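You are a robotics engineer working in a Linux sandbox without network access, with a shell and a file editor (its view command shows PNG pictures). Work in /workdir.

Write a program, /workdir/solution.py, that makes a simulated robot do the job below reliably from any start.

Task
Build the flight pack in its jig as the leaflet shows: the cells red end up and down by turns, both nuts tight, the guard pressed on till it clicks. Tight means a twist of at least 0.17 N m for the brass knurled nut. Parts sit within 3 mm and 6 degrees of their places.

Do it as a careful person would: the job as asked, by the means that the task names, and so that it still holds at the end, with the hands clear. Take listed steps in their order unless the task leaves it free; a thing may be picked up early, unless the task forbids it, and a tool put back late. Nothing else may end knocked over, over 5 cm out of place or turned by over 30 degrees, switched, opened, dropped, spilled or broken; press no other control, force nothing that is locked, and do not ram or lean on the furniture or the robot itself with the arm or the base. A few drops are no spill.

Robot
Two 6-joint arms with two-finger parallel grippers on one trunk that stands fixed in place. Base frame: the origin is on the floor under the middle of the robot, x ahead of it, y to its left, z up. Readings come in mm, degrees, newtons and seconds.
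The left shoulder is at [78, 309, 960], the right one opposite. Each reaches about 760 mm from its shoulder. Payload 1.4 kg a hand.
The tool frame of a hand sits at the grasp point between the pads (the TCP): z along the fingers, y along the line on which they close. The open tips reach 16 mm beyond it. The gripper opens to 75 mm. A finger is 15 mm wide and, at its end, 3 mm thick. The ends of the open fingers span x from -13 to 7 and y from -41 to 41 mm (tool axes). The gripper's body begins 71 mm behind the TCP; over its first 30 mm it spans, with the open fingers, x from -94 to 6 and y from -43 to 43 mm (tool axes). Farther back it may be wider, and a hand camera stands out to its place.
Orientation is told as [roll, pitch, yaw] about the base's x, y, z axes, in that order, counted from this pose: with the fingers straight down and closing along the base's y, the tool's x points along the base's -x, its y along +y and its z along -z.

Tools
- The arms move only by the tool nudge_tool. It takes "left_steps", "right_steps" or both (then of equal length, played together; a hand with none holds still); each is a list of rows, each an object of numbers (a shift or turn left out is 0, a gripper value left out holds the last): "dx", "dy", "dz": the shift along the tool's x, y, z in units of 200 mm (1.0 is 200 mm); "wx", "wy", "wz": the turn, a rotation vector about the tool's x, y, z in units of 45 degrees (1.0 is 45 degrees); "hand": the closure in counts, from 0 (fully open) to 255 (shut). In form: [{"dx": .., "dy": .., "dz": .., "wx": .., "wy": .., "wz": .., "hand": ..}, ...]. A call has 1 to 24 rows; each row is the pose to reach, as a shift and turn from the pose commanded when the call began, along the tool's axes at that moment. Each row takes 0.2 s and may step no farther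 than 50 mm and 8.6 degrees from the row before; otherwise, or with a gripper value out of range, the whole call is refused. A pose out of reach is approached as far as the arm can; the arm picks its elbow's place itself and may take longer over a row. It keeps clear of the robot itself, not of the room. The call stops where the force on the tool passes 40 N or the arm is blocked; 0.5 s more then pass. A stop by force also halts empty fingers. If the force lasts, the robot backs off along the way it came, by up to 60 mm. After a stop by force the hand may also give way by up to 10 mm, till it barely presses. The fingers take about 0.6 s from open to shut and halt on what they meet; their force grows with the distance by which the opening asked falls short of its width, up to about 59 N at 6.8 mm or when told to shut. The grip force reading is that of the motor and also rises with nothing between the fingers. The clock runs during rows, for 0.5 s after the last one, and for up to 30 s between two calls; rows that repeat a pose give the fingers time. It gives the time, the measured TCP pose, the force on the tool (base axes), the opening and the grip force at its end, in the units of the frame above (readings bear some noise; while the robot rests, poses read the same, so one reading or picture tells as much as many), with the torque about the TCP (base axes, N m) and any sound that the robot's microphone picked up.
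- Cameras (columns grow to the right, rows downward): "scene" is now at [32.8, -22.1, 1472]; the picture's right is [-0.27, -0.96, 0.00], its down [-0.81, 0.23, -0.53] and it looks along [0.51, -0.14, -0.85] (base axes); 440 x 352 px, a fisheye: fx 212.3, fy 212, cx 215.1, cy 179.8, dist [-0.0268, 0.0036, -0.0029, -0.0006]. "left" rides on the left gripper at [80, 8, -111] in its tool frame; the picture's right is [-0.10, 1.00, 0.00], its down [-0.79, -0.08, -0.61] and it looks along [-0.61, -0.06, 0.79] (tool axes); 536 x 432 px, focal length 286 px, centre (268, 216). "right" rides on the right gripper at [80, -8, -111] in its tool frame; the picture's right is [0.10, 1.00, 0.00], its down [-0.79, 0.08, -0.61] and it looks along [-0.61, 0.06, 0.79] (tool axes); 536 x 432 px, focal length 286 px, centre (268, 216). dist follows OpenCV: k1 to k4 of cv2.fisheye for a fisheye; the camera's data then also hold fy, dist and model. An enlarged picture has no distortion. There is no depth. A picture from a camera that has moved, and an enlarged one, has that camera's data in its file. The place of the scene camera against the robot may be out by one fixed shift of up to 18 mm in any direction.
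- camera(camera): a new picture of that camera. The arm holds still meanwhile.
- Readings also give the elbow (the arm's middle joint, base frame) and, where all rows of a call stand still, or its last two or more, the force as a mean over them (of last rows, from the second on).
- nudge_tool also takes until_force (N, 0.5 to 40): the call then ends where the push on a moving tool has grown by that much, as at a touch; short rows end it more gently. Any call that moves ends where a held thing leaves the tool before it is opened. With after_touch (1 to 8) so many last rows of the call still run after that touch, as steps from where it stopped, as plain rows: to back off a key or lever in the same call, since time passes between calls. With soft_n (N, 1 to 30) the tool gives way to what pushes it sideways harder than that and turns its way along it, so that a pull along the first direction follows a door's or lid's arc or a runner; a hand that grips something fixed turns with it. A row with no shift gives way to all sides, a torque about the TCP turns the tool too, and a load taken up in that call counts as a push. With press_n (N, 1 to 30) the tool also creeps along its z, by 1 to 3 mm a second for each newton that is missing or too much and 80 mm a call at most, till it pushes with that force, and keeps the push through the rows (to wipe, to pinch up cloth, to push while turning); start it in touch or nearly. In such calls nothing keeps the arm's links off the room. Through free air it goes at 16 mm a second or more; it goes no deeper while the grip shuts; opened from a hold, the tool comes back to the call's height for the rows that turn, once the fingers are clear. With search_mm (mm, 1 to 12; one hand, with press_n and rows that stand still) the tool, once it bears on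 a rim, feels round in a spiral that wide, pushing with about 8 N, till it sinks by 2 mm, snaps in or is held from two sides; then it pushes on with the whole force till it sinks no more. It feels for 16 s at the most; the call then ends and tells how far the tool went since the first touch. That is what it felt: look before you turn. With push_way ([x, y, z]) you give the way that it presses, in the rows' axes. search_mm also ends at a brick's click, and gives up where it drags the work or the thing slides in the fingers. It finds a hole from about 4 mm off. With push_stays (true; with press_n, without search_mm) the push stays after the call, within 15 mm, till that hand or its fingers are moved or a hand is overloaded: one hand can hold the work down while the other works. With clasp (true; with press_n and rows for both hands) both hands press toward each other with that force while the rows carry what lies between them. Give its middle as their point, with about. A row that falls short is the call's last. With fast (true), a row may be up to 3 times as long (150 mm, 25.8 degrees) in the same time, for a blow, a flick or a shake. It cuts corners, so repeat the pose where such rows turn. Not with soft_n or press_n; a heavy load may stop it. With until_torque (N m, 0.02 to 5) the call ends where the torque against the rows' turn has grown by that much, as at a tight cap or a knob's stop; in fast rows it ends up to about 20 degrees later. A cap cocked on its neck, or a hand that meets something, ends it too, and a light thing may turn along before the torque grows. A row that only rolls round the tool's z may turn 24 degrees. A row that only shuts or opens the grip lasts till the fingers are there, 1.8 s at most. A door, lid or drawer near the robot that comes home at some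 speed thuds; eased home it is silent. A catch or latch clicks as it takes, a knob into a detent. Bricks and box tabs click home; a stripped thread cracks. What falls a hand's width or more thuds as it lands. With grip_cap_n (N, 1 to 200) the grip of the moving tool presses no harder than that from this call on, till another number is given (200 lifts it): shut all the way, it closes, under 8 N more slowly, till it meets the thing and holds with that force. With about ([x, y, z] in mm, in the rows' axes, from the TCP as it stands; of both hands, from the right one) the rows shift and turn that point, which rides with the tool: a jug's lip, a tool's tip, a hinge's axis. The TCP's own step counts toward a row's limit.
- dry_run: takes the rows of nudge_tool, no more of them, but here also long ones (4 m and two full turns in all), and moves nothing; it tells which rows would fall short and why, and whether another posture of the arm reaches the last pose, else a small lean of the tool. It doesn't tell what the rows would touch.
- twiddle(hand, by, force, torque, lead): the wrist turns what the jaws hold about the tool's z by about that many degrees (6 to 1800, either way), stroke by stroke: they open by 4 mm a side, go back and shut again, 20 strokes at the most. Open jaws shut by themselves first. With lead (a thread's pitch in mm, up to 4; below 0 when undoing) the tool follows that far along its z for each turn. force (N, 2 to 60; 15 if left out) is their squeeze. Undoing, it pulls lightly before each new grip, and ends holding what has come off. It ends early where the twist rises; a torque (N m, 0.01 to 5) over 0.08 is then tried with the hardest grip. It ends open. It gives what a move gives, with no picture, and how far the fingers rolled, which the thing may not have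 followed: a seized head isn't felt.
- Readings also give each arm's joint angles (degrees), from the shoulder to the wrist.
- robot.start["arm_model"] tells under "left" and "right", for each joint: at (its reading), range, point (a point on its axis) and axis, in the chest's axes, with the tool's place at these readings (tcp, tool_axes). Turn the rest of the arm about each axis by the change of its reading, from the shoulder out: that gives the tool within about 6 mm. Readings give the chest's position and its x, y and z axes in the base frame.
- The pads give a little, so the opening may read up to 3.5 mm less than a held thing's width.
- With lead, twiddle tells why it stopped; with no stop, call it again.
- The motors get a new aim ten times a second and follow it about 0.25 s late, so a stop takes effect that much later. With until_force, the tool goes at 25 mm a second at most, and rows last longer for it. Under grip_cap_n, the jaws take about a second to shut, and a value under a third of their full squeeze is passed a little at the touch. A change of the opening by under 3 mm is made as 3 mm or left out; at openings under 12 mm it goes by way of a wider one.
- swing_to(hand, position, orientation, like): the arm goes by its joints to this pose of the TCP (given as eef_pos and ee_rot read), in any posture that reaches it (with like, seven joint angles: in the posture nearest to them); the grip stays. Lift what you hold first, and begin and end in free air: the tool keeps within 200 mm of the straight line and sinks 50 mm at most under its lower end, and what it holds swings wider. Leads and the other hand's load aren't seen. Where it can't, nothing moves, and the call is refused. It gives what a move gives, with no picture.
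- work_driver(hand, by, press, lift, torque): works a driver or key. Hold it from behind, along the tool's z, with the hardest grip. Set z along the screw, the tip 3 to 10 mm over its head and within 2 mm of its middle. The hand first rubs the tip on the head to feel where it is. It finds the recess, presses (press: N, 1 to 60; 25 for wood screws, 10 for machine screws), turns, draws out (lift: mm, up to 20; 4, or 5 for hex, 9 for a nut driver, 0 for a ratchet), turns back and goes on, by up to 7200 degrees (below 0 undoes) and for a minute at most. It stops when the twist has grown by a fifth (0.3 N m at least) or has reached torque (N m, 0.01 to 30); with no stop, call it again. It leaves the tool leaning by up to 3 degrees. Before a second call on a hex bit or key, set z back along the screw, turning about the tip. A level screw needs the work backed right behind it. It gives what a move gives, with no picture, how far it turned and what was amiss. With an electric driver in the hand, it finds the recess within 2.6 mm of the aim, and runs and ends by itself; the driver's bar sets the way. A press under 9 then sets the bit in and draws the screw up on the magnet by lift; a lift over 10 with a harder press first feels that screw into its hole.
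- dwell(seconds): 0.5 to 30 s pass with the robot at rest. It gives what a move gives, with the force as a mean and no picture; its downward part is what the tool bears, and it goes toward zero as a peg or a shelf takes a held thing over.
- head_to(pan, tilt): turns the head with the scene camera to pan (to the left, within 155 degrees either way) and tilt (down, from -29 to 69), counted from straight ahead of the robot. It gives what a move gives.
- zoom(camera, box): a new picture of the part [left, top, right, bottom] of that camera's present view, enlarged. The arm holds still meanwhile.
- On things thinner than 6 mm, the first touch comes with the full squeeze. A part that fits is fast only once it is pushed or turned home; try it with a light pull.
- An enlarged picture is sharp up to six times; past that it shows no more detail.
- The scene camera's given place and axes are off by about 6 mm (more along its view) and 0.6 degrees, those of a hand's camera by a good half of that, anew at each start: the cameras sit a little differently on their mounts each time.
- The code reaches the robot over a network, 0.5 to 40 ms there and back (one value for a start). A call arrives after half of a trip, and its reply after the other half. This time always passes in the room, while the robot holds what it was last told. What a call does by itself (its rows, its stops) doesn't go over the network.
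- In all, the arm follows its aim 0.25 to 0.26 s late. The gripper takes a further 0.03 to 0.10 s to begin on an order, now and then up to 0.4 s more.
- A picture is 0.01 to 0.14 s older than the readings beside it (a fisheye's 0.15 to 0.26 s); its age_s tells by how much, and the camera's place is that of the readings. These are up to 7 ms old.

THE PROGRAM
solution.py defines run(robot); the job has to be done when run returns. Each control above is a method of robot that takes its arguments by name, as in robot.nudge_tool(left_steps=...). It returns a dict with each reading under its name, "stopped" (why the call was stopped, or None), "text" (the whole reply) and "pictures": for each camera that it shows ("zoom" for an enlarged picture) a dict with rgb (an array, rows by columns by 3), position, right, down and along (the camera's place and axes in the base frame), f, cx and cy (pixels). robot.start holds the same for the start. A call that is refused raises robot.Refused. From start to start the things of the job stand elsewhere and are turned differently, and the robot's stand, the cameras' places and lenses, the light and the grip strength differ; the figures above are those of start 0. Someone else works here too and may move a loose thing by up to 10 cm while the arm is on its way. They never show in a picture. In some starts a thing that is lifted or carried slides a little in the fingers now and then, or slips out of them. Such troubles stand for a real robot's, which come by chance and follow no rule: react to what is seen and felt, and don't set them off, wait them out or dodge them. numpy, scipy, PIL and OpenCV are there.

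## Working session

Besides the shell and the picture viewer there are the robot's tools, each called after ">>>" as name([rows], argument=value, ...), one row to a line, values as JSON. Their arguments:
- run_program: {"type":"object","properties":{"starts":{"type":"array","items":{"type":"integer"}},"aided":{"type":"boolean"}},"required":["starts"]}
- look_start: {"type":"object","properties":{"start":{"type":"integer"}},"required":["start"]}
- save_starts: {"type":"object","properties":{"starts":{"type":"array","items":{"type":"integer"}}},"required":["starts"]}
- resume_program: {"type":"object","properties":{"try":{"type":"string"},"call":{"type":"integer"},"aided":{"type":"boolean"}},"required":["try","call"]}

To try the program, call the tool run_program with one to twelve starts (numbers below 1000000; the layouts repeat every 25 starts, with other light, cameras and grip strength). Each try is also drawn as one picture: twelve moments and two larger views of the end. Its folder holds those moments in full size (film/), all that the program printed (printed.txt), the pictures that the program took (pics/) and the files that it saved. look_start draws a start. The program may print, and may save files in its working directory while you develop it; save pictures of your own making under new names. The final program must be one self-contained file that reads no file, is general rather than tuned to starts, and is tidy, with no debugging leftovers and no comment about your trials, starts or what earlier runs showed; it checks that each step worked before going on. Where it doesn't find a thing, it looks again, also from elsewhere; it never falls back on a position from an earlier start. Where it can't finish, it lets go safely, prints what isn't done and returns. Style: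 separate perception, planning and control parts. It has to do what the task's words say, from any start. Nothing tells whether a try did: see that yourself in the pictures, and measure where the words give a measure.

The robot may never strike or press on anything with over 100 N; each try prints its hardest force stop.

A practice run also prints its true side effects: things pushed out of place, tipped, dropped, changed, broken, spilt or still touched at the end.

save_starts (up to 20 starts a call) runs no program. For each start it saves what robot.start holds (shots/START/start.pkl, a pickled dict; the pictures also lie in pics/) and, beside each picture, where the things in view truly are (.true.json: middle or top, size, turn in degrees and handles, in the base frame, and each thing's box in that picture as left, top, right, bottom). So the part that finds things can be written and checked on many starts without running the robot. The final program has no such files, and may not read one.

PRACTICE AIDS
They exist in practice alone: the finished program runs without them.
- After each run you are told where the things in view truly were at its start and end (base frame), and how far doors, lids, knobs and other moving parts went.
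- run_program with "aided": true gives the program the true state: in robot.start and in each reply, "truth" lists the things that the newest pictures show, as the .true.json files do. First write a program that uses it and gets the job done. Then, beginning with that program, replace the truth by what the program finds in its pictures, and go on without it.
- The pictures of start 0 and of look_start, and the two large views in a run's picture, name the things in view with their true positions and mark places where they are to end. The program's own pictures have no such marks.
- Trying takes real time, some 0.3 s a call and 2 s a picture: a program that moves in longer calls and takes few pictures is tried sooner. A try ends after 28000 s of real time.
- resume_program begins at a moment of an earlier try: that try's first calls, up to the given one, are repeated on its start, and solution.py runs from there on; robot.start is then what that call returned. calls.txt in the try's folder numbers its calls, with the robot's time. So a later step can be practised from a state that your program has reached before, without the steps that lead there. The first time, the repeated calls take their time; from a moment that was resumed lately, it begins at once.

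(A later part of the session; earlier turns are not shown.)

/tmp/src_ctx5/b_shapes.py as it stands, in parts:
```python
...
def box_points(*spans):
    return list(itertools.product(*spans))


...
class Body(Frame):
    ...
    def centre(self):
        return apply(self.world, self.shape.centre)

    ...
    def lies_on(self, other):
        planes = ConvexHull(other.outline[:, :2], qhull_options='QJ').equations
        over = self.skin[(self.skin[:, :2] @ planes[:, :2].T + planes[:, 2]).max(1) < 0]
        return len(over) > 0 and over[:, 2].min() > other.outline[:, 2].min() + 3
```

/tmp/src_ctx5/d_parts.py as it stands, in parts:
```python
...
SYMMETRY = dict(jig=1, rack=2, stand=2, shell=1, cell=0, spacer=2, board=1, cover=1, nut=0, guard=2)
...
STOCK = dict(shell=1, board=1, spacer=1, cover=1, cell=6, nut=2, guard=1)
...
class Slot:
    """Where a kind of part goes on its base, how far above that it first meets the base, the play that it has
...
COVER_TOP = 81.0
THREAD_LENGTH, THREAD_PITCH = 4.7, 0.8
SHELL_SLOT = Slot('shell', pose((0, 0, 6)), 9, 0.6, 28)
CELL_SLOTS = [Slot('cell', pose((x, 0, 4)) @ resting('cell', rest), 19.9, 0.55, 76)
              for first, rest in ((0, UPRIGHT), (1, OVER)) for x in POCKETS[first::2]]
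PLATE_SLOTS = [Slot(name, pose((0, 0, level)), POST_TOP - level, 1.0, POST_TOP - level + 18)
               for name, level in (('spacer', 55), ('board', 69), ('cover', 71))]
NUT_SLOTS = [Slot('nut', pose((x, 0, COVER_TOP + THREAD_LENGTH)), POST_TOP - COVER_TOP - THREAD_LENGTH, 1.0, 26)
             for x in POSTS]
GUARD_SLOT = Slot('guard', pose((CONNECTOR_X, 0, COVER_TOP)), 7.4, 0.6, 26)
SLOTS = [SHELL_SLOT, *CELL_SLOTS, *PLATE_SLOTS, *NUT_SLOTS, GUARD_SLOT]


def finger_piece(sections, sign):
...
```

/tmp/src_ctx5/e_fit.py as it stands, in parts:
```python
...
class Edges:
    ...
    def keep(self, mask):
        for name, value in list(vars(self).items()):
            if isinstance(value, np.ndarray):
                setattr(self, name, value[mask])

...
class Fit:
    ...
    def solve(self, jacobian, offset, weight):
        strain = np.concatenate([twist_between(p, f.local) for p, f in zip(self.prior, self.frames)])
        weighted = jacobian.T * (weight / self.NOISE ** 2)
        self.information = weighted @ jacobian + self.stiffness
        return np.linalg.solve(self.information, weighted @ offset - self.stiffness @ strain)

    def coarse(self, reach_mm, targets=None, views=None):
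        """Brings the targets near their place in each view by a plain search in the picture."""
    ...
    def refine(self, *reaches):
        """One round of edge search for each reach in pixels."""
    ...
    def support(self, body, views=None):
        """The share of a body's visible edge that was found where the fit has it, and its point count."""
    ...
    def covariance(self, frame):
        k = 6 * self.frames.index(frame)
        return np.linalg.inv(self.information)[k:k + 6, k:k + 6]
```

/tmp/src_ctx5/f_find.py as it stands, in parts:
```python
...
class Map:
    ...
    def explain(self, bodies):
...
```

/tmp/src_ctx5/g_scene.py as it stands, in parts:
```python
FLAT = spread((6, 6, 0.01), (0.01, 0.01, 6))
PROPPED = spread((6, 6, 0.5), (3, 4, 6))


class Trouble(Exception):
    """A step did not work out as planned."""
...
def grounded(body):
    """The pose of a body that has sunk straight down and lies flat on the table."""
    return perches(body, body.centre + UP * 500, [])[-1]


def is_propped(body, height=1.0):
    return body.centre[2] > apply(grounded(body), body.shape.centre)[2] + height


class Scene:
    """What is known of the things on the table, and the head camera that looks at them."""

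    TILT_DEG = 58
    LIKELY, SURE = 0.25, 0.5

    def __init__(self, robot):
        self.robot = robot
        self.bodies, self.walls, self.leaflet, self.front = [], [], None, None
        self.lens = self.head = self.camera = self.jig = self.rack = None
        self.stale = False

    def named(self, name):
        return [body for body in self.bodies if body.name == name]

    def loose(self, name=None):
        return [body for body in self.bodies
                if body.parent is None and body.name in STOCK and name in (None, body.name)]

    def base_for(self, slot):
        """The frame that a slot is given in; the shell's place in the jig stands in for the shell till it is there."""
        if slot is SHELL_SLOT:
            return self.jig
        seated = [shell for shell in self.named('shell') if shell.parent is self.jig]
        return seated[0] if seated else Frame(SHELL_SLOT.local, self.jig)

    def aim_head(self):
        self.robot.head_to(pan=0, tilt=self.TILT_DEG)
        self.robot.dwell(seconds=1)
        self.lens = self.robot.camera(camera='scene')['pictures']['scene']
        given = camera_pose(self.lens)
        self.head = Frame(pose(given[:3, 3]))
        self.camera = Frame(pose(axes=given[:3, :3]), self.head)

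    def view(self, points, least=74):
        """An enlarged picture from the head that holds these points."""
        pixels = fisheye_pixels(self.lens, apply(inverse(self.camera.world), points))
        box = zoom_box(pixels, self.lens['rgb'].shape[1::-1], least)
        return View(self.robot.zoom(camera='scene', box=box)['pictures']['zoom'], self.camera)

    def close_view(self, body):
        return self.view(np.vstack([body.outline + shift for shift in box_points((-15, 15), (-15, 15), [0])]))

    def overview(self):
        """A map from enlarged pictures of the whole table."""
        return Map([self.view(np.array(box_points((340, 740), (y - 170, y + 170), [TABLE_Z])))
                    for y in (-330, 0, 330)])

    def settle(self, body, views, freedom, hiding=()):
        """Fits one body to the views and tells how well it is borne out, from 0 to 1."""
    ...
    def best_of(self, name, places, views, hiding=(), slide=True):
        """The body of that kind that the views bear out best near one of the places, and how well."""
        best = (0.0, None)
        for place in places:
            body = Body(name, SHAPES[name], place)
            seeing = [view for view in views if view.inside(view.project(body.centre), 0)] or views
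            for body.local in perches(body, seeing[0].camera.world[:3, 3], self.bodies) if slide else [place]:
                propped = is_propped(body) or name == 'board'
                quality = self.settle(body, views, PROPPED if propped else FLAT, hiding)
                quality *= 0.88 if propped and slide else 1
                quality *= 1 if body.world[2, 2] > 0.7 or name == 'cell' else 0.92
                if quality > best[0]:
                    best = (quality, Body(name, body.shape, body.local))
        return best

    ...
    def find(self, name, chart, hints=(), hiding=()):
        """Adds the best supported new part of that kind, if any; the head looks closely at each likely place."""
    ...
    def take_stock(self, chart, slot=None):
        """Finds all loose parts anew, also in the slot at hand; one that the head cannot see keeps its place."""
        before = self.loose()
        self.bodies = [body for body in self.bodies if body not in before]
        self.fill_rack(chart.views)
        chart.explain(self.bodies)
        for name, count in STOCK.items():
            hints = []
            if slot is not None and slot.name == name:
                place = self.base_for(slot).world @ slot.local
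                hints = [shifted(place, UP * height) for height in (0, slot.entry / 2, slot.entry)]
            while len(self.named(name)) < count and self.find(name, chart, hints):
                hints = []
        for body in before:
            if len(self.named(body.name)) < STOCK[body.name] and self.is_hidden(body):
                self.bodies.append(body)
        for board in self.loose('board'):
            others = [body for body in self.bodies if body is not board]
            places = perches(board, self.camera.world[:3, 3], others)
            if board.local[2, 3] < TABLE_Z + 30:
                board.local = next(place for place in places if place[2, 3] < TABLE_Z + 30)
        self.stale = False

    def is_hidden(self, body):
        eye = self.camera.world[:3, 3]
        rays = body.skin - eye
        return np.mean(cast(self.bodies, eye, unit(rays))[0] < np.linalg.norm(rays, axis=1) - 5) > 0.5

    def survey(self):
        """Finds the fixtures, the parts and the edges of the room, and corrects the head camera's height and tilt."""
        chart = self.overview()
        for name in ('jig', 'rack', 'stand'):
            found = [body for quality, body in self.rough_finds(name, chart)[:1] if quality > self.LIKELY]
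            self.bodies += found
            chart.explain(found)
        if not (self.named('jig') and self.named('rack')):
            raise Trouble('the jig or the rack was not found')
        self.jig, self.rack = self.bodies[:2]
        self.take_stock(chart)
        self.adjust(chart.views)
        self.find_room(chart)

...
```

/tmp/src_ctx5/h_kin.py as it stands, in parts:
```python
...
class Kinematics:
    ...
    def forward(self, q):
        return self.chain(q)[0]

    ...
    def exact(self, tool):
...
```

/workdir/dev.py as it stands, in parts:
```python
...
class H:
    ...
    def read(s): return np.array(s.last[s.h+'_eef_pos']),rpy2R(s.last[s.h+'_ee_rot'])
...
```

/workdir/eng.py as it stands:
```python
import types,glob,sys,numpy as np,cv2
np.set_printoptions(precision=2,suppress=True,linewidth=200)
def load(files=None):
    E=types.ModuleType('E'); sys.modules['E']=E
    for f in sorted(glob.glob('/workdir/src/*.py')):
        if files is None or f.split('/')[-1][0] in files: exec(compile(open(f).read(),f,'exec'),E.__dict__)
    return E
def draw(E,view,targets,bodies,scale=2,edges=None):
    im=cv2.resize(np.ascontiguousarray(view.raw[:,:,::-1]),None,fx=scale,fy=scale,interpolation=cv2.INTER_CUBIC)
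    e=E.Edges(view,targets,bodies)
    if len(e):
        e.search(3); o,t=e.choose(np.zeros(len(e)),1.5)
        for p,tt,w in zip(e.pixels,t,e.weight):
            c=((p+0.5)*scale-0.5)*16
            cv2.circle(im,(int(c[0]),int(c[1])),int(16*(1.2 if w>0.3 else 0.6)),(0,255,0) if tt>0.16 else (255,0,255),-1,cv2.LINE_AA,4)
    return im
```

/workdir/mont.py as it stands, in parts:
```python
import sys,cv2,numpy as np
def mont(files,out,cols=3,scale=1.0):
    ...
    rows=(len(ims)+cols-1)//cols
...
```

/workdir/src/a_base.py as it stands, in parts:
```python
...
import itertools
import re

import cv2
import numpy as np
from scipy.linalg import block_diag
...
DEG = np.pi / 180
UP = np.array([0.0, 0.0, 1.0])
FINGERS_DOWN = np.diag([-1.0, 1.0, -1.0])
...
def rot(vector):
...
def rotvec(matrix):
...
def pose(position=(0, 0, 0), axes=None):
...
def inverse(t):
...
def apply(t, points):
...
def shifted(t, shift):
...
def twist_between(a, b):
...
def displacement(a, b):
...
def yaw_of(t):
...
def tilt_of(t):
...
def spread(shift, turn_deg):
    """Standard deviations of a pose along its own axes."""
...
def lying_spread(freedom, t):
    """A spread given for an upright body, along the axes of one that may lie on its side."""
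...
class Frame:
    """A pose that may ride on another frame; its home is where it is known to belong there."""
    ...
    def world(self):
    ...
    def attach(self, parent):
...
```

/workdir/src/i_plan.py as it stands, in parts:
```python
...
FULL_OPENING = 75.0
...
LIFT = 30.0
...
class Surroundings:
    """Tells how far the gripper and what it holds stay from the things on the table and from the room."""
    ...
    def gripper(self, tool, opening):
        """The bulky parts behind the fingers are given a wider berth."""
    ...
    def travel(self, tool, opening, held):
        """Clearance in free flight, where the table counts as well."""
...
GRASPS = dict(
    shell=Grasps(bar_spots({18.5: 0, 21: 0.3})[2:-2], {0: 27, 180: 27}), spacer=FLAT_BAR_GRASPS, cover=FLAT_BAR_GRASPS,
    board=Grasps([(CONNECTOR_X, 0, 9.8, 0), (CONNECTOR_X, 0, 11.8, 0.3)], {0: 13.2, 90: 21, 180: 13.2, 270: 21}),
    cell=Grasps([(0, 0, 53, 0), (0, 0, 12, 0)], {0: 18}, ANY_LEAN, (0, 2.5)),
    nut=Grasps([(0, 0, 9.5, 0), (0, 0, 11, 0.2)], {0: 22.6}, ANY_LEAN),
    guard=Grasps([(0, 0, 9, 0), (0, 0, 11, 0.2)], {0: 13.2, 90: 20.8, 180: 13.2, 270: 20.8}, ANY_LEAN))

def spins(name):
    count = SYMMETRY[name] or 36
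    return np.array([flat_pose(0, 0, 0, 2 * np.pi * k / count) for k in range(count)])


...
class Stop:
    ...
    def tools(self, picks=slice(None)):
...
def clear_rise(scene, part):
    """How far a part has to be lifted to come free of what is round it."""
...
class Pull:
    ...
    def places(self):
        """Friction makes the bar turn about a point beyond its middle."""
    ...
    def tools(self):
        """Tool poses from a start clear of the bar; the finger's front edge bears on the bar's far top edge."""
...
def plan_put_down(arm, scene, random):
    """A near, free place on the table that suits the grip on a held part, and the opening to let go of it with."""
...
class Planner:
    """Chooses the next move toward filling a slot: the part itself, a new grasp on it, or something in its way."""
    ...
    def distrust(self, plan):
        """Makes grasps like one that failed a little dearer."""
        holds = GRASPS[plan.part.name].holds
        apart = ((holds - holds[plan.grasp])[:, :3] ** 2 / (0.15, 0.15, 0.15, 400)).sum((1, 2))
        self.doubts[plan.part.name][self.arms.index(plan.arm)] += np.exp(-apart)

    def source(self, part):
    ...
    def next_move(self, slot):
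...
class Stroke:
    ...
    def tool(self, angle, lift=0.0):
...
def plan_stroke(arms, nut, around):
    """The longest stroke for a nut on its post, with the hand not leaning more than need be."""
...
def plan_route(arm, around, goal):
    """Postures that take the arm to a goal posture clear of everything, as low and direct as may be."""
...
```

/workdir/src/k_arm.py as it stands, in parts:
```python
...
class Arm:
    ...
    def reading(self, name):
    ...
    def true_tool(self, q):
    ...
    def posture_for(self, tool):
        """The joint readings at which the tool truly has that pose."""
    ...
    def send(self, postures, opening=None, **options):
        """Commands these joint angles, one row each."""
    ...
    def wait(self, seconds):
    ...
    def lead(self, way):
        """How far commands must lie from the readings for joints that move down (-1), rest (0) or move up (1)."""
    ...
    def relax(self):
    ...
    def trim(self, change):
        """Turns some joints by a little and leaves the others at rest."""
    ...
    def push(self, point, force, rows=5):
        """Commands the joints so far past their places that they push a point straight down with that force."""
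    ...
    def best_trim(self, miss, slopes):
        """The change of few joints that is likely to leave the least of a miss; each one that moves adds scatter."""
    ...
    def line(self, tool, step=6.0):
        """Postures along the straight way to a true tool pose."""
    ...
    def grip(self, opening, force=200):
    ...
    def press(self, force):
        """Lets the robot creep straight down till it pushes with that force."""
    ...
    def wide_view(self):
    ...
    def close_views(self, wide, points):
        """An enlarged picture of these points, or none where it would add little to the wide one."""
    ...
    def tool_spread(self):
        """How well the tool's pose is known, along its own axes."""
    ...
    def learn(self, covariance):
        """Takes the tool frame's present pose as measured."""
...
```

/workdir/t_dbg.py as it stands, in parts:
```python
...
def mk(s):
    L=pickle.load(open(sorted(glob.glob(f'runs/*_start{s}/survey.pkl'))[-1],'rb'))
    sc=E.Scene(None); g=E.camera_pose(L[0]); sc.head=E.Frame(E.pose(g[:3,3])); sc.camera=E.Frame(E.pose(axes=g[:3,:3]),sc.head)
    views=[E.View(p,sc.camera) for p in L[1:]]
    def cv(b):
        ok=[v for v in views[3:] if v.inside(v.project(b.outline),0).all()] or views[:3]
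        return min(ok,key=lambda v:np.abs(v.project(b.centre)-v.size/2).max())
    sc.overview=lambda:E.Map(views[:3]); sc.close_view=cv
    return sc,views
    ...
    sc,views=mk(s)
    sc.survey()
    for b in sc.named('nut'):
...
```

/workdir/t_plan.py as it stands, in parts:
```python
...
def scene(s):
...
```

```bash
cd /workdir; cat > src/g_track.py <<'E'
class Tracker:
    """Follows a hand and the part that it works on in new pictures; the things nearby serve as marks."""

    SEEN = 0.3
    SEATED = spread((0.4, 0.4, 0.25), (0.6, 0.3, 0.3))
    RESTING = spread((0.6, 0.6, 0.05), (0.05, 0.05, 0.2))

    def __init__(self, scene):
        self.scene = scene

    def place_camera(self, arm):
        """Finds how the hand camera sits on its mount, from the open fingers."""
        wide = arm.wide_view()
        tips = apply(arm.tool.world, box_points((-20, 8), (-50, 50), (-15, 18)))
        ends = [body for body in arm.fingers if body.shape.high[2] > -20]
        fit = Fit([wide, *arm.close_views(wide, tips)], ends, arm.bodies, {arm.camera: spread((2.5, 2.5, 5), 0.3)})
        return fit.refine(16, 10, 5, 3, 2)

    def place_hand(self, arm):
        """Finds a hand's pose from all the things that its camera shows."""
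        things = self.scene.bodies
        fit = Fit([arm.wide_view()], things, things + arm.bodies, {arm.tool: arm.tool_spread()})
        fit.coarse(60).refine(16, 10, 6, 3, 2)
        shares, counts = np.array([fit.support(body) for body in things]).T
        if shares @ counts < self.SEEN * max(counts.sum(), 100):
            raise Trouble(f'the {arm.side} camera does not show what it should')
        arm.learn(fit.covariance(arm.tool))
        return fit

    def is_seen(self, fit, body, least_count=12):
        share, count = fit.support(body)
        return share > self.SEEN or count < least_count

    def observe(self, arm, part, focus, freedom, head=True):
        """Fits the hand, the part and the marks to new pictures of the focus points."""
        middle, before, bodies = focus.mean(0), part.local, self.scene.bodies + arm.bodies
        marks = [body for body in self.scene.bodies
                 if body is not part and np.linalg.norm(body.outline - middle, axis=1).min() < 170]
        free = {body: lying_spread(self.RESTING, body.world) if body.home is None else self.SEATED for body in marks}
        free.update({arm.tool: arm.tool_spread() * 1.5, part: freedom})
        views = [arm.wide_view()] + ([self.scene.view(focus)] if head else [])
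        fit = Fit(views, [part, *marks], bodies, free).refine(12, 7, 3)
        views += arm.close_views(views[0], focus)
        if not self.is_seen(fit.refine(5, 3, 2), part):
            part.local = before
            Fit(views, [part], bodies, {part: freedom * 6}).coarse(25).refine(16, 10, 6)
            fit = Fit(views, [part, *marks], bodies, free).refine(7, 5, 3, 2)
            if not self.is_seen(fit, part):
                part.local = before
                raise Trouble(f'the {part.name} is not where it should be')
        arm.learn(fit.covariance(arm.tool))
        self.scene.stale |= not all(self.is_seen(fit, body, 60) for body in marks if body.parent is None)
        return fit

    def in_rack(self, part):
        return part.name == 'cell' and part.lies_on(self.scene.rack)

    def locate(self, arm, part):
        """The first look from above at a loose part, which also tells whether it lies on something."""
        before, in_rack = Body(part.name, part.shape, part.world), self.in_rack(part)
        self.observe(arm, part, part.outline, lying_spread(FLAT / 2, part.world) if in_rack else spread(3, 3))
        if not in_rack and not is_propped(part, 4):
            part.local = grounded(part)
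        if np.linalg.norm(part.outline - before.outline, axis=1).max() > 16:
            raise Trouble(f'the {part.name} has moved')

    def follow(self, arm, part):
        """A later look at a loose part."""
        flat = self.in_rack(part) or not is_propped(part)
        freedom = lying_spread(FLAT / 5, part.world) if flat else spread(1, 1)
        self.observe(arm, part, part.outline, freedom, head=not flat)

    def look_for(self, arm, name):
        """Searches a hand camera's view for the parts of a kind that are missing."""
        chart = Map(self.place_hand(arm).views)
        chart.explain(self.scene.bodies + arm.bodies)
        while self.scene.lacks(name) and self.scene.find(name, chart, hiding=arm.bodies):
            pass

    def is_in_place(self, part):
        """Whether the head sees a part where it was put."""
        self.scene.settle(part, [self.scene.close_view(part)], spread((3, 3, 0.3), (1, 1, 2)))
        return True
E
cat > src/l_hands.py <<'E'
class Seat(Frame):
    """One of the like-looking poses in which a part fills a slot, and how far the part is from it."""

    def __init__(self, part, base, place, slot):
        super().__init__(inverse(base.world) @ place, base)
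        self.part, self.slot, self.entry = part, slot, slot.entry
        self.foot = UP * (0 if place[2, 2] > -0.5 else part.shape.high[2])
        lever, upright = part.shape.high[0], 1 / (2.5 * DEG)
        turning = lever / slot.play if SYMMETRY[part.name] else 0
        self.weights = np.array([1 / slot.play, 1 / slot.play, 0, upright, max(lever / 3, upright), turning])

    def miss(self, place):
        """Shift and turn of the part from its seat, along the base's axes."""
        goal, axes = self.world, self.parent.world[:3, :3]
        return np.r_[(apply(place, self.foot) - apply(goal, self.foot)) @ axes,
                     rotvec(place[:3, :3] @ goal[:3, :3].T) @ axes]

    @property
    def height(self):
        return self.miss(self.part.world)[2]

    def is_within(self, height, turn_deg):
        miss = self.miss(self.part.world)
        return np.hypot(*miss[:2]) < 2.5 and miss[2] < height and np.linalg.norm(miss[3:]) < turn_deg * DEG

    @property
    def engaged(self):
        return self.is_within(self.entry - 2.5, 12)

    @property
    def focus(self):
        corners = self.part.shape.corners * (1, 1, 0) + self.foot
        return np.vstack([apply(self.world, corners * (1.2, 1.5, 1)) + UP * (self.entry + z) for z in (-10, 25)])

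    def tool_at(self, height):
        return shifted(self.world, UP * height) @ inverse(self.part.local)

    def landing(self, arm):
        """The weighted miss with which the part would come down if the shoulder alone turned, and its slopes."""
        miss, slopes = arm.slopes(lambda tool: self.miss(tool @ self.part.local))
        miss[2] -= self.entry
        arc = slopes[:, 1] / slopes[2, 1]
        return self.weights * (miss - arc * miss[2]), self.weights[:, None] * (slopes - np.outer(arc, slopes[2]))


class Hands:
    """The moves that the assembly steps are made of."""

    NUT_SQUEEZE, NUT_TWIST = 30.0, 0.27

    def __init__(self, robot, scene):
        self.scene, self.tracker = scene, Tracker(scene)
        self.arms = [Arm(robot, side) for side in ('left', 'right')]
        self.random = np.random.default_rng(1)

    # Free flight

    def park(self, arm):
        if not arm.parked:
            arm.travel(plan_route(arm, Surroundings(self.scene, [arm.held]), arm.park_posture))
            arm.parked = True

    def fly(self, arm, tool, opening=None):
        for other in self.arms:
            if other is not arm:
                self.park(other)
        posture = arm.posture_for(tool)
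        if arm.kin.solve(arm.kin.forward(posture))[1] < 0 or np.abs(displacement(arm.true_tool(posture), tool)).max() > 3:
            raise Trouble(f'the {arm.side} arm cannot reach there')
        arm.travel(plan_route(arm, Surroundings(self.scene, [arm.held]), posture), opening)

    def look_out(self, arm, bearing):
        """Holds a hand high over the table, turned that far from the jig."""
        way = self.scene.jig.centre - arm.kin.base
        axes = rot(UP * (np.arctan2(way[1], way[0]) + bearing))
        spot = arm.kin.base * (1, 1, 0) + axes @ (390, 0, TABLE_Z + 190)
        self.fly(arm, pose(spot, axes @ rot((0, -10 * DEG, 0)) @ FINGERS_DOWN), FULL_OPENING)

    def look_round(self, name):
        for arm, bearing in box_points(self.arms, np.array([0, -30, 30]) * DEG):
            if self.scene.lacks(name):
                with suppress(Trouble):
                    self.look_out(arm, bearing)
                    self.tracker.look_for(arm, name)

    def steer(self, arm, tool, tolerance=1.5):
        """Brings the tool to a true pose nearby, as well as the readings can tell."""
        if np.linalg.norm(arm.tool.world[:3, 3] - tool[:3, 3]) > 4:
            arm.follow(arm.line(tool))
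        weights = 1 / spread(tolerance, tolerance * 1.2)
        for _ in range(4):
            miss, slopes = arm.slopes(lambda at: weights * displacement(tool, at))
            if np.linalg.norm(miss) < 1:
                break
            arm.trim(arm.best_trim(miss, slopes))

    # Taking and leaving

    def approach(self, arm, part, hold, rise, opening):
        """Comes down to a tool pose in the frame of a loose part, looking on the way."""
        self.fly(arm, shifted(part.world @ hold, UP * rise), opening)
        self.tracker.locate(arm, part)
        for height in (12, 0, 0):
            goal = shifted(part.world @ hold, UP * height)
            if np.linalg.norm(arm.tool.world[:3, 3] - goal[:3, 3]) > 1.8:
                self.steer(arm, goal)
                self.tracker.follow(arm, part)

    def grasp(self, plan):
        arm, part = plan.arm, plan.part
        self.approach(arm, part, plan.hold, plan.source.rise, plan.take_opening)
        arm.grip(0)
        if not -3.8 < arm.opening - plan.width < 2.5:
            raise Trouble(f'the {part.name} was missed')
        self.scene.stale |= is_propped(part) and not self.tracker.in_rack(part) and not part.lies_on(self.scene.jig)
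        part.attach(arm.tool)
        arm.held = part

    def lift(self, arm, rise):
        arm.rise(rise)
        self.tracker.observe(arm, arm.held, arm.held.outline, spread(2.5, 3), head=False)

    def release(self, arm, opening):
        arm.relax()
        arm.held.attach(None)
        arm.held = None
        arm.grip(opening)
        arm.rise(LIFT)

    def put_down(self, arm, place, opening):
        part = arm.held
        seat = Seat(part, Frame(np.eye(4)), place, ON_TABLE)
        self.fly(arm, seat.tool_at(LIFT))
        for height in (14, 6):
            with suppress(Trouble):
                self.tracker.observe(arm, part, part.outline, spread(1.5, 2))
            self.steer(arm, seat.tool_at(height), 2)
        self.swing(arm, seat, -4)
        self.release(arm, opening)
        part.local = grounded(part)
        self.tracker.locate(arm, part)

    def pull(self, plan):
        arm, part = plan.arm, plan.part
        self.approach(arm, part, inverse(part.world) @ plan.tools()[0], LIFT, 0)
        self.scene.stale = True
        arm.follow([arm.posture_for(tool) for tool in plan.tools()[1:]], rest=False)
        part.local = plan.places()[-1]
        arm.rise(LIFT)

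    def back_off(self, arm):
        """Puts down what a hand still holds, or else opens it and draws it up; then parks it."""
        if arm.parked:
            return
        arm.wait(1)
        part = arm.held
        if part is not None and arm.opening > 8:
            arm.rise(clear_rise(self.scene, part))
            with suppress(Trouble):
                self.tracker.observe(arm, part, part.outline, spread(3, 6))
            self.put_down(arm, *plan_put_down(arm, self.scene, self.random))
        else:
            if part is not None:
                part.attach(None)
                part.local, arm.held = grounded(part), None
            if arm.shut and arm.opening > 3:
                arm.relax()
                arm.grip(arm.opening + 12)
            if arm.tool.world[2, 3] < TABLE_Z + 130:
                arm.rise(LIFT)
        self.park(arm)

    # Fitting parts

    def watch(self, arm, seat):
        self.tracker.observe(arm, seat.part, seat.focus, spread(1, 1))

    def bring(self, arm, seat):
        """Carries the part to its seat and holds it just over it."""
        rise = seat.slot.rise
        self.fly(arm, seat.tool_at(rise))
        self.tracker.observe(arm, seat.part, np.vstack([seat.focus, seat.part.outline]), spread(1.5, 2))
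        if Surroundings(self.scene, [seat.part]).gripper(seat.tool_at(0), arm.opening) < -1.5:
            raise Trouble(f'the {seat.part.name} sits badly in the fingers')
        if rise > seat.entry + 25:
            self.steer(arm, seat.tool_at(rise - 4), 2)
            if not self.lower(arm, seat, seat.entry + 16):
                raise Trouble(f'the {seat.part.name} is caught above its seat')
        arm.follow(arm.line(seat.tool_at(seat.entry + 7), 4))

    def align(self, arm, seat, hover=6.5, tries=10):
        """Looks and trims the joints till the part would land in its seat."""
        for count in range(tries):
            self.watch(arm, seat)
            miss, slopes = seat.landing(arm)
            height, rise = arm.slopes(lambda tool: seat.miss(tool @ seat.part.local)[2:3] - seat.entry - hover)
            if np.linalg.norm(miss) < 0.55 * (1 + count / tries):
                return
            arm.trim(arm.best_trim(np.r_[miss, height / 7], np.vstack([slopes, rise / 7])))

    def swing(self, arm, seat, height):
        """Lowers the part with the shoulder alone, so that friction keeps the other joints as they are."""
        miss, rise = arm.slopes(lambda tool: seat.miss(tool @ seat.part.local)[2:3] - height)
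        change = -arm.SHOULDER * miss[0] / rise[0, 1]
        count = int(abs(miss[0]) / 2.5) + 1
        arm.send([arm.q + arm.lead(np.sign(change)) + change * min(1, k / count) for k in range(count + 3)])

    def lower(self, arm, seat, height, stage=14.0):
        """Takes the part straight down in short stages; tells whether it got there."""
        while seat.height > height + 4:
            start = seat.height
            aim = start - (start - height) / np.ceil((start - height) / stage)
            arm.follow(arm.line(seat.tool_at(aim), 5), rest=False)
            if seat.height > (start + aim) / 2 + 1:
                return False
        return True

    def rock(self, arm):
        """Circles with the wrist while the arm keeps pressing."""
        base = arm.kin.exact(arm.command)
        angles = np.arange(1, 13) * np.pi / 3
        circle = np.c_[np.zeros((12, 3)), np.cos(angles), np.sin(angles), np.sin(angles / 2)] * 1.8 * DEG
        arm.send([*(base + circle), base])

    def engage(self, arm, seat):
        """Sets the part into the mouth of its seat."""
        for _ in range(6):
            self.align(arm, seat)
            self.swing(arm, seat, seat.entry - 6)
            self.watch(arm, seat)
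            if not seat.engaged:
                self.rock(arm)
                self.watch(arm, seat)
            if seat.engaged:
                return
            arm.follow(arm.line(seat.tool_at(seat.entry + 8)))
        raise Trouble(f'the {seat.part.name} does not enter its seat')

    def slide_home(self, arm, seat):
        """Slides an engaged part down to its seat, rocking it where it catches; tells whether it got there."""
        for count in range(5):
            if self.lower(arm, seat, 0):
                arm.follow(arm.line(seat.tool_at(-3 - count), 3), rest=False)
                self.watch(arm, seat)
                if seat.height < 1.0 + 0.2 * count:
                    return True
            self.rock(arm)
        return False

    def press_till_click(self, arm, seat):
        """Pushes ever harder; the robot may take the push for a block and end it."""
        for force in (12, 19, 25, None):
            if not arm.clicks:
                try:
                    arm.push(seat.part.centre, force) if force else arm.press(28)
                except Slip:
                    raise
                except Trouble:
                    arm.wait(0.5)

    # Nuts

    def watch_nut(self, stroke):
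        nut = stroke.nut
        focus = np.vstack([nut.outline + shift for shift in box_points((-4, 4), (-8, 8), (-6, 18))])
        self.tracker.observe(stroke.arm, nut, focus, spread((0.1, 0.1, 0.5), 0.1))
        nut.home = shifted(nut.home, UP * (nut.local[2, 3] - nut.home[2, 3]))

    def wind(self, stroke, watch):
        """Gives a nut one stroke and comes back open; tells how far the hand turned and what stopped it."""
        arm, nut, stop = stroke.arm, stroke.nut, None
        self.steer(arm, stroke.tool(0), 2.2)
        arm.grip(0, self.NUT_SQUEEZE)
        if abs(arm.opening - 21) > 2.2:
            raise Trouble('the nut is not between the fingers')
        try:
            arm.follow([arm.posture_for(stroke.tool(angle, -1.5)) for angle in stroke.angles(stroke.span)[1:]],
                       rest=False, until_torque=self.NUT_TWIST)
        except (Slip, Stall) as trouble:
            stop = trouble
        turned = max(stroke.turned(), 0)
        nut.local = nut.home = shifted(nut.home, -UP * THREAD_PITCH * turned / (2 * np.pi))
        if watch:
            self.watch_nut(stroke)
        way_back = [(turned, 5), *((angle, 10) for angle in stroke.angles(turned)[::-1]), (0, 6), (0, 3), (0, 0.5)]
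        arm.follow([arm.q] * 3 + [arm.posture_for(stroke.tool(*spot)) for spot in way_back], stroke.OPENING)
        return turned, stop

    def screw(self, nut, gap=-np.inf):
        """Turns a nut down till it is that near the cover, or else till it is tight; tells how far it turned.

        It is tight when the twist has ended two strokes running, the second of them at once.
        """
        stroke = plan_stroke(self.arms, nut, Surroundings(self.scene, [nut]))
        self.fly(stroke.arm, stroke.tool(0, 22), stroke.OPENING)
        self.watch_nut(stroke)
        self.steer(stroke.arm, stroke.tool(0), 2.2)
        self.watch_nut(stroke)
        total, stops = 0.0, []
        for count in range(int(11 * 2 * np.pi / stroke.span)):
            tight = len(stops) >= 4 or len(stops) >= 2 and isinstance(stops[-1], Stall)
            if tight or nut.home[2, 3] < COVER_TOP + gap:
                break
            turned, stop = self.wind(stroke, watch=count % 2)
            total += turned
            stops = [] if stop is None else [*stops, stop] if turned < 35 * DEG else [stop]
        else:
            raise Trouble('the nut does not go down its thread')
        stroke.arm.rise(22)
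        self.watch_nut(stroke)
        if nut.home[2, 3] > COVER_TOP + max(gap, 0) + 1.5:
            raise Trouble('the nut has stopped above the cover')
        return total
E
cat > src/m_job.py <<'E'
class Job:
    """The steps of the leaflet, each repeated till it is seen to have worked."""

    TRIES = 16

    def __init__(self, robot):
        self.robot = robot
        self.scene = Scene(robot)
        self.hands = Hands(robot, self.scene)
        self.planner = Planner(self.scene, self.hands.arms)
        self.filled, self.tight = {}, False

    def prepare(self):
        """Clears the head's view, finds the things, and finds out where the hands and their cameras truly are."""
        for arm in self.hands.arms:
            arm.travel([arm.park_posture])
            arm.parked = True
        self.first_of([partial(self.scene.survey, pan, tilt) for pan, tilt in ((0, 58), (12, 50), (-12, 64))])
        for arm in self.hands.arms:
            self.first_of([partial(self.calibrate, arm, bearing * DEG) for bearing in (0, 15, -15)])

    def calibrate(self, arm, bearing):
        self.hands.look_out(arm, bearing)
        self.hands.tracker.place_camera(arm)
        self.hands.tracker.place_hand(arm)

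    @staticmethod
    def first_of(ways):
        for way in ways[:-1]:
            with suppress(Trouble):
                return way()
        return ways[-1]()

    def regroup(self, slot):
        """Takes the hands out of the way and finds the loose parts anew."""
        for arm in self.hands.arms:
            self.hands.back_off(arm)
        wanted = None if slot in self.filled else slot
        self.scene.take_stock(self.scene.overview(), wanted)
        if wanted:
            self.hands.look_round(slot.name)

    def insist(self, slot, step):
        """Repeats a step on a slot till it gives a result, and regroups after each trouble."""
        for _ in range(self.TRIES):
            try:
                if self.scene.stale:
                    self.regroup(slot)
                result = step(slot)
                if result is not None:
                    return result
            except (Trouble, self.robot.Refused) as trouble:
                print(f'{slot.name}: {trouble}')
                self.scene.stale = True
        raise Trouble(f'the {slot.name} could not be finished')

    def seated_part(self, slot):
        """The loose part that fills a slot, if any; from then on it belongs to the pack."""
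        base = self.scene.base_for(slot)
        for part in self.scene.loose(slot.name):
            for place in base.world @ slot.local @ spins(slot.name, 180):
                seat = Seat(part, base, place, slot)
                if slot is GUARD_SLOT:
                    home = seat.engaged and any(arm.clicks for arm in self.hands.arms)
                else:
                    home = seat.is_within(1.8, 8 if slot in NUT_SLOTS else 4)
                if home:
                    part.attach(base)
                    part.local = part.home = seat.local
                    self.filled[slot] = part
                    return part
        return None

    def transfer(self, plan):
        arm, hands = plan.arm, self.hands
        seat = plan.slot and Seat(plan.part, self.scene.base_for(plan.slot), plan.place, plan.slot)
        hands.grasp(plan)
        if not seat:
            hands.lift(arm, plan.source.rise)
            return hands.put_down(arm, plan.place, plan.leave_opening)
        if not seat.engaged:
            hands.lift(arm, plan.source.rise)
            hands.bring(arm, seat)
            hands.engage(arm, seat)
        if plan.slot is GUARD_SLOT:
            hands.press_till_click(arm, seat)
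        else:
            hands.slide_home(arm, seat)
        hands.release(arm, plan.leave_opening)
        return hands.watch(arm, seat)

    def fill(self, slot):
        """One move toward filling a slot; gives the part once it is there."""
        if not self.seated_part(slot):
            plan = self.planner.next_move(slot)
            try:
                self.hands.pull(plan) if isinstance(plan, Pull) else self.transfer(plan)
            except Trouble:
                self.planner.distrust(plan)
                raise
        return self.filled.get(slot) or self.seated_part(slot)

    def fit_nuts(self):
        """A nut that bears on the cover alone would tip it, so the first waits just above till the second is down."""
        first, second = NUT_SLOTS
        self.insist(first, self.fill)
        self.insist(first, lambda slot: self.hands.screw(self.filled[slot], gap=1.4))
        self.insist(second, self.fill)
        for count, slot in enumerate([second, first] * 3):
            turned = self.insist(slot, lambda slot: self.hands.screw(self.filled[slot]))
            if count >= 2 and turned < 70 * DEG:
                break
        self.tight = True

    def build(self):
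        self.prepare()
        for slot in (SHELL_SLOT, *CELL_SLOTS, *PLATE_SLOTS):
            self.insist(slot, self.fill)
        self.fit_nuts()
        for arm in self.hands.arms:
            arm.clicks = 0
        self.insist(GUARD_SLOT, self.fill)

    def finish(self):
        """Takes the hands clear and prints what is not done."""
        for arm in self.hands.arms if self.scene.leaflet else []:
            for _ in range(3):
                with suppress(Trouble, self.robot.Refused):
                    self.hands.back_off(arm)
        missing = [f'{slot.name} not fitted' for slot in SLOTS if slot not in self.filled]
        missing += [] if self.tight else ['nuts not tight']
        print('Not done: ' + ', '.join(missing) if missing else 'The flight pack is built.')


def run(robot):
    job = Job(robot)
    try:
        job.build()
    except (Trouble, robot.Refused) as trouble:
        print(f'Stopped: {trouble}')
    job.finish()
E
python - <<'E'
p='/workdir/src/a_base.py'; s=open(p).read()
s=s.replace("import re\n","import re\nfrom contextlib import suppress\nfrom functools import partial\n")
open(p,'w').write(s)
p='/workdir/src/d_parts.py'; s=open(p).read()
s=s.replace("SLOTS = [SHELL_SLOT, *CELL_SLOTS, *PLATE_SLOTS, *NUT_SLOTS, GUARD_SLOT]\n","SLOTS = [SHELL_SLOT, *CELL_SLOTS, *PLATE_SLOTS, *NUT_SLOTS, GUARD_SLOT]\nON_TABLE = Slot('table', np.eye(4), 0, 3.0, 30)\n")
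open(p,'w').write(s)
p='/workdir/src/i_plan.py'; s=open(p).read()
s=s.replace("""def spins(name):
    count = SYMMETRY[name] or 36
""","""def spins(name, round_count=36):
    \"\"\"The turns about its own z that leave a kind of part looking the same.\"\"\"
    count = SYMMETRY[name] or round_count
""")
s=s.replace("""        holds = GRASPS[plan.part.name].holds
        apart""","""        if isinstance(plan, Pull):
            return
        holds = GRASPS[plan.part.name].holds
        apart""")
open(p,'w').write(s)
p='/workdir/src/g_scene.py'; s=open(p).read()
s=s.replace("""    TILT_DEG = 58
""","")
s=s.replace("""    def aim_head(self):
        self.robot.head_to(pan=0, tilt=self.TILT_DEG)""","""    def aim_head(self, pan, tilt):
        self.robot.head_to(pan=pan, tilt=tilt)""")
s=s.replace("""    def survey(self):
        \"\"\"Finds the fixtures, the parts and the edges of the room, and corrects the head camera's height and tilt.\"\"\"
        chart = self.overview()
""","""    def survey(self, pan, tilt):
        \"\"\"Finds the fixtures, the parts and the edges of the room, and corrects the head camera's height and tilt.\"\"\"
        self.aim_head(pan, tilt)
        self.bodies, chart = [], self.overview()
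""")
s=s.replace("""    def base_for(self, slot):""","""    def lacks(self, name):
        return len(self.named(name)) < STOCK[name]

    def base_for(self, slot):""")
s=s.replace("""        for name, count in STOCK.items():
            hints = []""","""        for name in STOCK:
            hints = []""")
s=s.replace("while len(self.named(name)) < count and self.find(name, chart, hints):","while self.lacks(name) and self.find(name, chart, hints):")
s=s.replace("""            if len(self.named(body.name)) < STOCK[body.name] and self.is_hidden(body):""","""            if self.lacks(body.name) and self.is_hidden(body) and (slot is None or slot.name != body.name):""")
s=s.replace("""                propped = is_propped(body) or name == 'board'
                quality = self.settle(body, views, PROPPED if propped else FLAT, hiding)
""","""                propped = is_propped(body) or name == 'board'
                quality = self.settle(body, views, GUIDED if not slide else PROPPED if propped else FLAT, hiding)
""")
s=s.replace("""PROPPED = spread((6, 6, 0.5), (3, 4, 6))
""","""PROPPED = spread((6, 6, 0.5), (3, 4, 6))
GUIDED = spread((0.5, 0.5, 3), 3)
""")
open(p,'w').write(s)
p='/workdir/t_dbg.py'; s=open(p).read()
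s=s.replace("sc.overview=lambda","sc.aim_head=lambda *a:None; sc.overview=lambda").replace("sc.survey()","sc.survey(0,58)")
open(p,'w').write(s)
p='/workdir/t_scene.py'; s=open(p).read()
s=s.replace("sc.survey()","sc.survey(0,58)")
open(p,'w').write(s)
E
```

```text
(no output)
```

```bash
cd /workdir; python - <<'E'
p='src/g_track.py'; s=open(p).read()
a=s.index("    def is_in_place")
s=s[:a]+'''    def misplaced(self):
        """The parts of the pack that the head does not see where they were put."""
        pack = [body for body in self.scene.bodies if body.home is not None]
        view = self.scene.view(np.vstack([body.outline for body in pack]))
        fit = Fit([view], pack, self.scene.bodies, {body: self.SEATED * 3 for body in pack}).refine(8, 5, 3, 2)
        return [body for body in pack if not self.is_seen(fit, body, 30)
                or (np.abs(twist_between(body.home, body.local)) > spread(3, 6)).any()]
'''
open(p,'w').write(s)
p='src/m_job.py'; s=open(p).read()
s=s.replace("""        missing += [] if self.tight else ['nuts not tight']
""","""        missing += [] if self.tight else ['nuts not tight']
        if self.filled:
            missing += [f'{part.name} out of place' for part in self.hands.tracker.misplaced()]
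""")
open(p,'w').write(s)
p='src/l_hands.py'; s=open(p).read()
s=s.replace("""        miss = self.miss(self.part.world)
        return np.hypot(*miss[:2]) < 2.5 and miss[2] < height and np.linalg.norm(miss[3:]) < turn_deg * DEG
""","""        \"\"\"Whether the part is over its seat and that low; the higher end of a long one counts too.\"\"\"
        miss = self.miss(self.part.world)
        level = miss[2] + max(0, abs(miss[4]) * self.part.shape.high[0] - 1.5)
        return np.hypot(*miss[:2]) < 2.5 and level < height and np.linalg.norm(miss[3:]) < turn_deg * DEG
""")
open(p,'w').write(s)
E
cat > harness.py <<'E'
import sys,time,pickle,copyreg,io,zlib,traceback,numpy as np,cv2
sys.path.insert(0,'/workdir')
import eng
from mont import mont
T0=time.time(); E=eng.load(); D=np.repeat([1,E.DEG],3)
np.set_printoptions(precision=1,suppress=True,linewidth=250,floatmode='fixed',sign='-')
LOG=None
def log(*a):
    global LOG
    if LOG is None: LOG=open('trace.txt','w')
    print(*[' '.join(str(x).split()).replace('[ ','[') for x in a],file=LOG,flush=True)
NM=dict(cell='lithium cell',shell='cell shell',spacer='orange spacer frame',board='green contact board',cover='blue pack cover',nut='brass knurled nut',guard='red connector guard',jig='jig')
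class Robot:
    def __init__(s,robot,base=0): s.r=robot; s.n=base; s.start=robot.start; s.Refused=robot.Refused; s.last=robot.start; s.truth=robot.start.get('truth'); s.keep=None; s.t=robot.start.get('time_s',0); s.hist=[]
    def __getattr__(s,n):
        def f(**k):
            r=getattr(s.r,n)(**k); s.n+=1; s.t=r.get('time_s',s.t)
            if r.get('stopped') or 'heard' in r.get('text',''): log('!!',s.n,n,str(r.get('stopped'))[:110],[l for l in r['text'].split('\n') if 'heard' in l],r.get('left_width'),r.get('right_width'))
            if r.get('truth'): s.truth=r['truth']
            if s.keep is not None: s.keep.append(r)
            return r
        return f
class P(pickle.Pickler):
    def persistent_id(s,o):
        if isinstance(o,Robot): return ('robot',)
        for k,v in E.SHAPES.items():
            if o is v: return ('shape',k)
        for k,v in enumerate(E.SLOTS):
            if o is v: return ('slot',k)
class U(pickle.Unpickler):
    def persistent_load(s,p): return s.robot if p[0]=='robot' else E.SHAPES[p[1]] if p[0]=='shape' else E.SLOTS[p[1]]
def dumps(obj):
    f=io.BytesIO(); P(f).dump(obj); return f.getvalue()
def loads(b,robot):
    u=U(io.BytesIO(b)); u.robot=robot; return u.load()
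def save(robot,obj): open(f'ck_{robot.n:04d}.pkl','wb').write(zlib.compress(dumps(obj),1))
def load(path,robot): return loads(zlib.decompress(open(path,'rb').read()),robot)
def show(fit,name,scale=1):
    ims=[eng.draw(E,v,fit.targets,fit.bodies,scale) for v in fit.views]; mont(ims,name+'.jpg',len(ims))
def tw(a,b): return E.displacement(a,b)/D
class Replay:
    Refused=KeyError
    def __init__(s,replies): s.replies=list(replies)
    def __getattr__(s,n): return lambda **k: s.replies.pop(0)
def reload(path):
    blob,replies,truth=pickle.loads(zlib.decompress(open(path,'rb').read()))
    return loads(blob,Replay(replies))+(truth,)
def brief(b): return '%s%s y%d t%d'%(b.name,b.centre.round().astype(int).tolist(),E.yaw_of(b.world)/E.DEG,E.tilt_of(b.world)/E.DEG)
def true_of(robot,b):
    c=[t for t in robot.truth or [] if t['name']==NM.get(b.name)]
    if not c: return ''
    t=min(c,key=lambda t:np.linalg.norm(t['centre']-b.centre)); return 'T%s y%d t%d'%([int(v) for v in t['centre']],t['yaw'],t['tilt'])
def desc(t):
    f=lambda T,o:'(l%d y%d rm%d op%d)'%(np.degrees(np.arcsin(-T[2,0])),np.degrees(np.arctan2(-T[0,1],T[1,1])),np.degrees(t.arm.kin.solve(T)[1]),o)
    if isinstance(t,E.Pull): return 'PULL %s %.1f %s %s ang %d'%(t.arm.side[0],t.cost,f(t.tools()[0],0),t.contact,round(t.angle/E.DEG))
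    return '%s %s %.1f %s %s x%d'%('->' if t.slot else 'VIA %s'%(t.place[:2,3].round(),),t.arm.side[0],t.cost,f(t.source.place@t.hold,t.take_opening-t.width),f(t.place@t.hold,t.leave_opening-t.width),E.apply(t.hold,E.TIP)[0])
def trace(robot,pics=True):
    def wrap(cls,name,after=None,dump=None,before=None):
        old=getattr(cls,name)
        def f(self,*a,**k):
            n=robot.n; ctx=before(self,*a,**k) if before else None
            if dump: blob=dumps((self,a,k)); outer=robot.keep; robot.keep=[]
            r=err=None
            try: r=old(self,*a,**k)
            except Exception as e: err=e; raise
            finally:
                if dump:
                    if err or dump(self,r,*a,**k): open('%s%04d.pkl'%(name[:4],robot.n),'wb').write(zlib.compress(pickle.dumps((blob,robot.keep,robot.truth)),1))
                    robot.keep=None if outer is None else outer+robot.keep
                if err: log(f'{name} [{n}-{robot.n}] RAISED',repr(err)[:100])
            if after: log(f'{name} [{n}-{robot.n} t{robot.t:.0f}]',*(after(self,r,ctx,*a,**k) if before else after(self,r,*a,**k)))
            return r
        setattr(cls,name,f)
    def obs(self,fit,ctx,arm,part,*a,**k):
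        if pics: show(fit,'o%04d'%robot.n)
        marks=[(*fit.support(b),b.name) for b in fit.targets[1:]]; marks=[m for m in marks if m[1]>40]
        return (part.name,'sup %.2f/%d'%fit.support(part),'tool',tw(ctx[0],arm.tool.world),'part',E.twist_between(ctx[1],part.local)/D,'worst %.2f/%d %s'%min(marks) if marks else '')
    wrap(E.Tracker,'observe',obs,lambda self,fit,arm,part,*a,**k:fit.support(part)[0]<0.5,lambda self,arm,part,*a,**k:(arm.tool.world,part.local))
    tot=lambda fit:'%.2f/%d'%(lambda s:(s[0]@s[1]/s[1].sum(),s[1].sum()))(np.array([fit.support(b) for b in fit.targets]).T)
    wrap(E.Tracker,'place_camera',lambda self,fit,ctx,arm:(tot(fit),E.twist_between(ctx,arm.camera.local)/D),before=lambda self,arm:arm.camera.local)
    wrap(E.Tracker,'place_hand',lambda self,fit,arm:(tot(fit),tw(arm.read,arm.tool.world)),lambda *a:False)
    wrap(E.Tracker,'locate',lambda self,r,arm,part:(brief(part),true_of(robot,part)))
    wrap(E.Scene,'take_stock',lambda self,r,*a:(len(self.bodies),[brief(b) for b in self.loose() if b.name!='cell' or not b.lies_on(self.rack)]))
    wrap(E.Job,'regroup',None,None)
    old_stock=E.Scene.take_stock
    sm=lambda self,r,arm,seat,*a,**k:(r if r is not None else '',seat.miss(seat.part.world)/D,'F',np.array(arm.reading('contact_force')))
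    for n in('bring','swing','lower','engage','slide_home','press_till_click'): wrap(E.Hands,n,sm)
    wrap(E.Hands,'align',lambda self,r,arm,seat,*a,**k:(seat.landing(arm)[0],'h %.1f'%(seat.height-seat.entry)))
    wrap(E.Hands,'grasp',lambda self,r,plan:(plan.part.name,'w',plan.arm.opening,'miss',E.twist_between(plan.hold,E.inverse(plan.part.local))/D))
    for n in('rock','put_down','pull','back_off','look_round'): wrap(E.Hands,n,lambda *a:())
    wrap(E.Hands,'wind',lambda self,r,st,watch:('%d/%d'%(r[0]/E.DEG,st.span/E.DEG),type(r[1]).__name__,'h %.2f'%(st.nut.home[2,3]-E.COVER_TOP),'back',tw(st.tool(0),st.arm.tool.world)[:3],true_of(robot,st.nut)))
    wrap(E.Hands,'screw',lambda self,r,nut,**k:('%d'%(r/E.DEG),'h %.2f'%(nut.home[2,3]-E.COVER_TOP)))
    wrap(E.Planner,'next_move',lambda self,r,slot:(brief(r.part),desc(r),'real %d'%(time.time()-T0)))
    old_fill,old_regroup=E.Job.fill,E.Job.regroup
    def fill(self,slot): save(robot,self); log('== fill',slot.name,E.SLOTS.index(slot),'ck',robot.n); return old_fill(self,slot)
    E.Job.fill=fill
    old_over=E.Scene.overview
    def stock(self,chart,slot=None):
        blob=dumps((self,chart.views,slot)); outer=robot.keep; robot.keep=[]
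        try: return old_stock(self,chart,slot)
        finally: open('stock%04d.pkl'%robot.n,'wb').write(zlib.compress(pickle.dumps((blob,robot.keep,robot.truth)),1)); robot.keep=outer
    E.Scene.take_stock=stock
def go(robot,ck=None,stop_at=None,pics=True):
    """Runs the job, or the rest of it from a checkpoint, with a trace."""
    base=int(ck[-8:-4]) if ck else 0
    robot=Robot(robot,base); trace(robot,pics)
    J=load(ck,robot) if ck else E.Job(robot)
    if ck: J.prepare=lambda:None
    old=E.Job.insist
    def insist(self,slot,step):
        if slot is stop_at: raise E.Trouble('end of the test')
        if ck and slot in self.filled and step.__name__=='fill': return self.filled[slot]
        return old(self,slot,step)
    E.Job.insist=insist
    if ck: del J.prepare; E.Job.prepare=lambda self:None
    try:
        try: J.build()
        except (E.Trouble,robot.Refused) as t: print('Stopped:',t)
        J.finish()
    except Exception: log(traceback.format_exc()); raise
    robot.camera(camera='scene'); log('end',robot.n,robot.t,'real',time.time()-T0); print('calls',robot.n,'t',robot.t,'real %d'%(time.time()-T0))
E
cat > solution.py <<'E'
import sys; sys.path.insert(0,'/workdir')
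from harness import *
def run(robot): go(robot)
E
python -c "import harness" && python -m pyflakes --version; cat src/*.py > /tmp/all.py; python - <<'E'
import ast,builtins
src=open('/tmp/all.py').read(); t=ast.parse(src)
names={n.id for n in ast.walk(t) if isinstance(n,ast.Name) and isinstance(n.ctx,ast.Load)}
stores={n.id for n in ast.walk(t) if isinstance(n,ast.Name) and not isinstance(n.ctx,ast.Load)}|{n.name for n in ast.walk(t) if isinstance(n,(ast.FunctionDef,ast.ClassDef,ast.ExceptHandler))}|{n.arg for n in ast.walk(t) if isinstance(n,ast.arg)}|{(a.asname or a.name) for n in ast.walk(t) if isinstance(n,(ast.Import,ast.ImportFrom)) for a in n.names}
print(names-stores-set(dir(builtins)))
E
```

```text
set()
python3.13: No module named pyflakes
```

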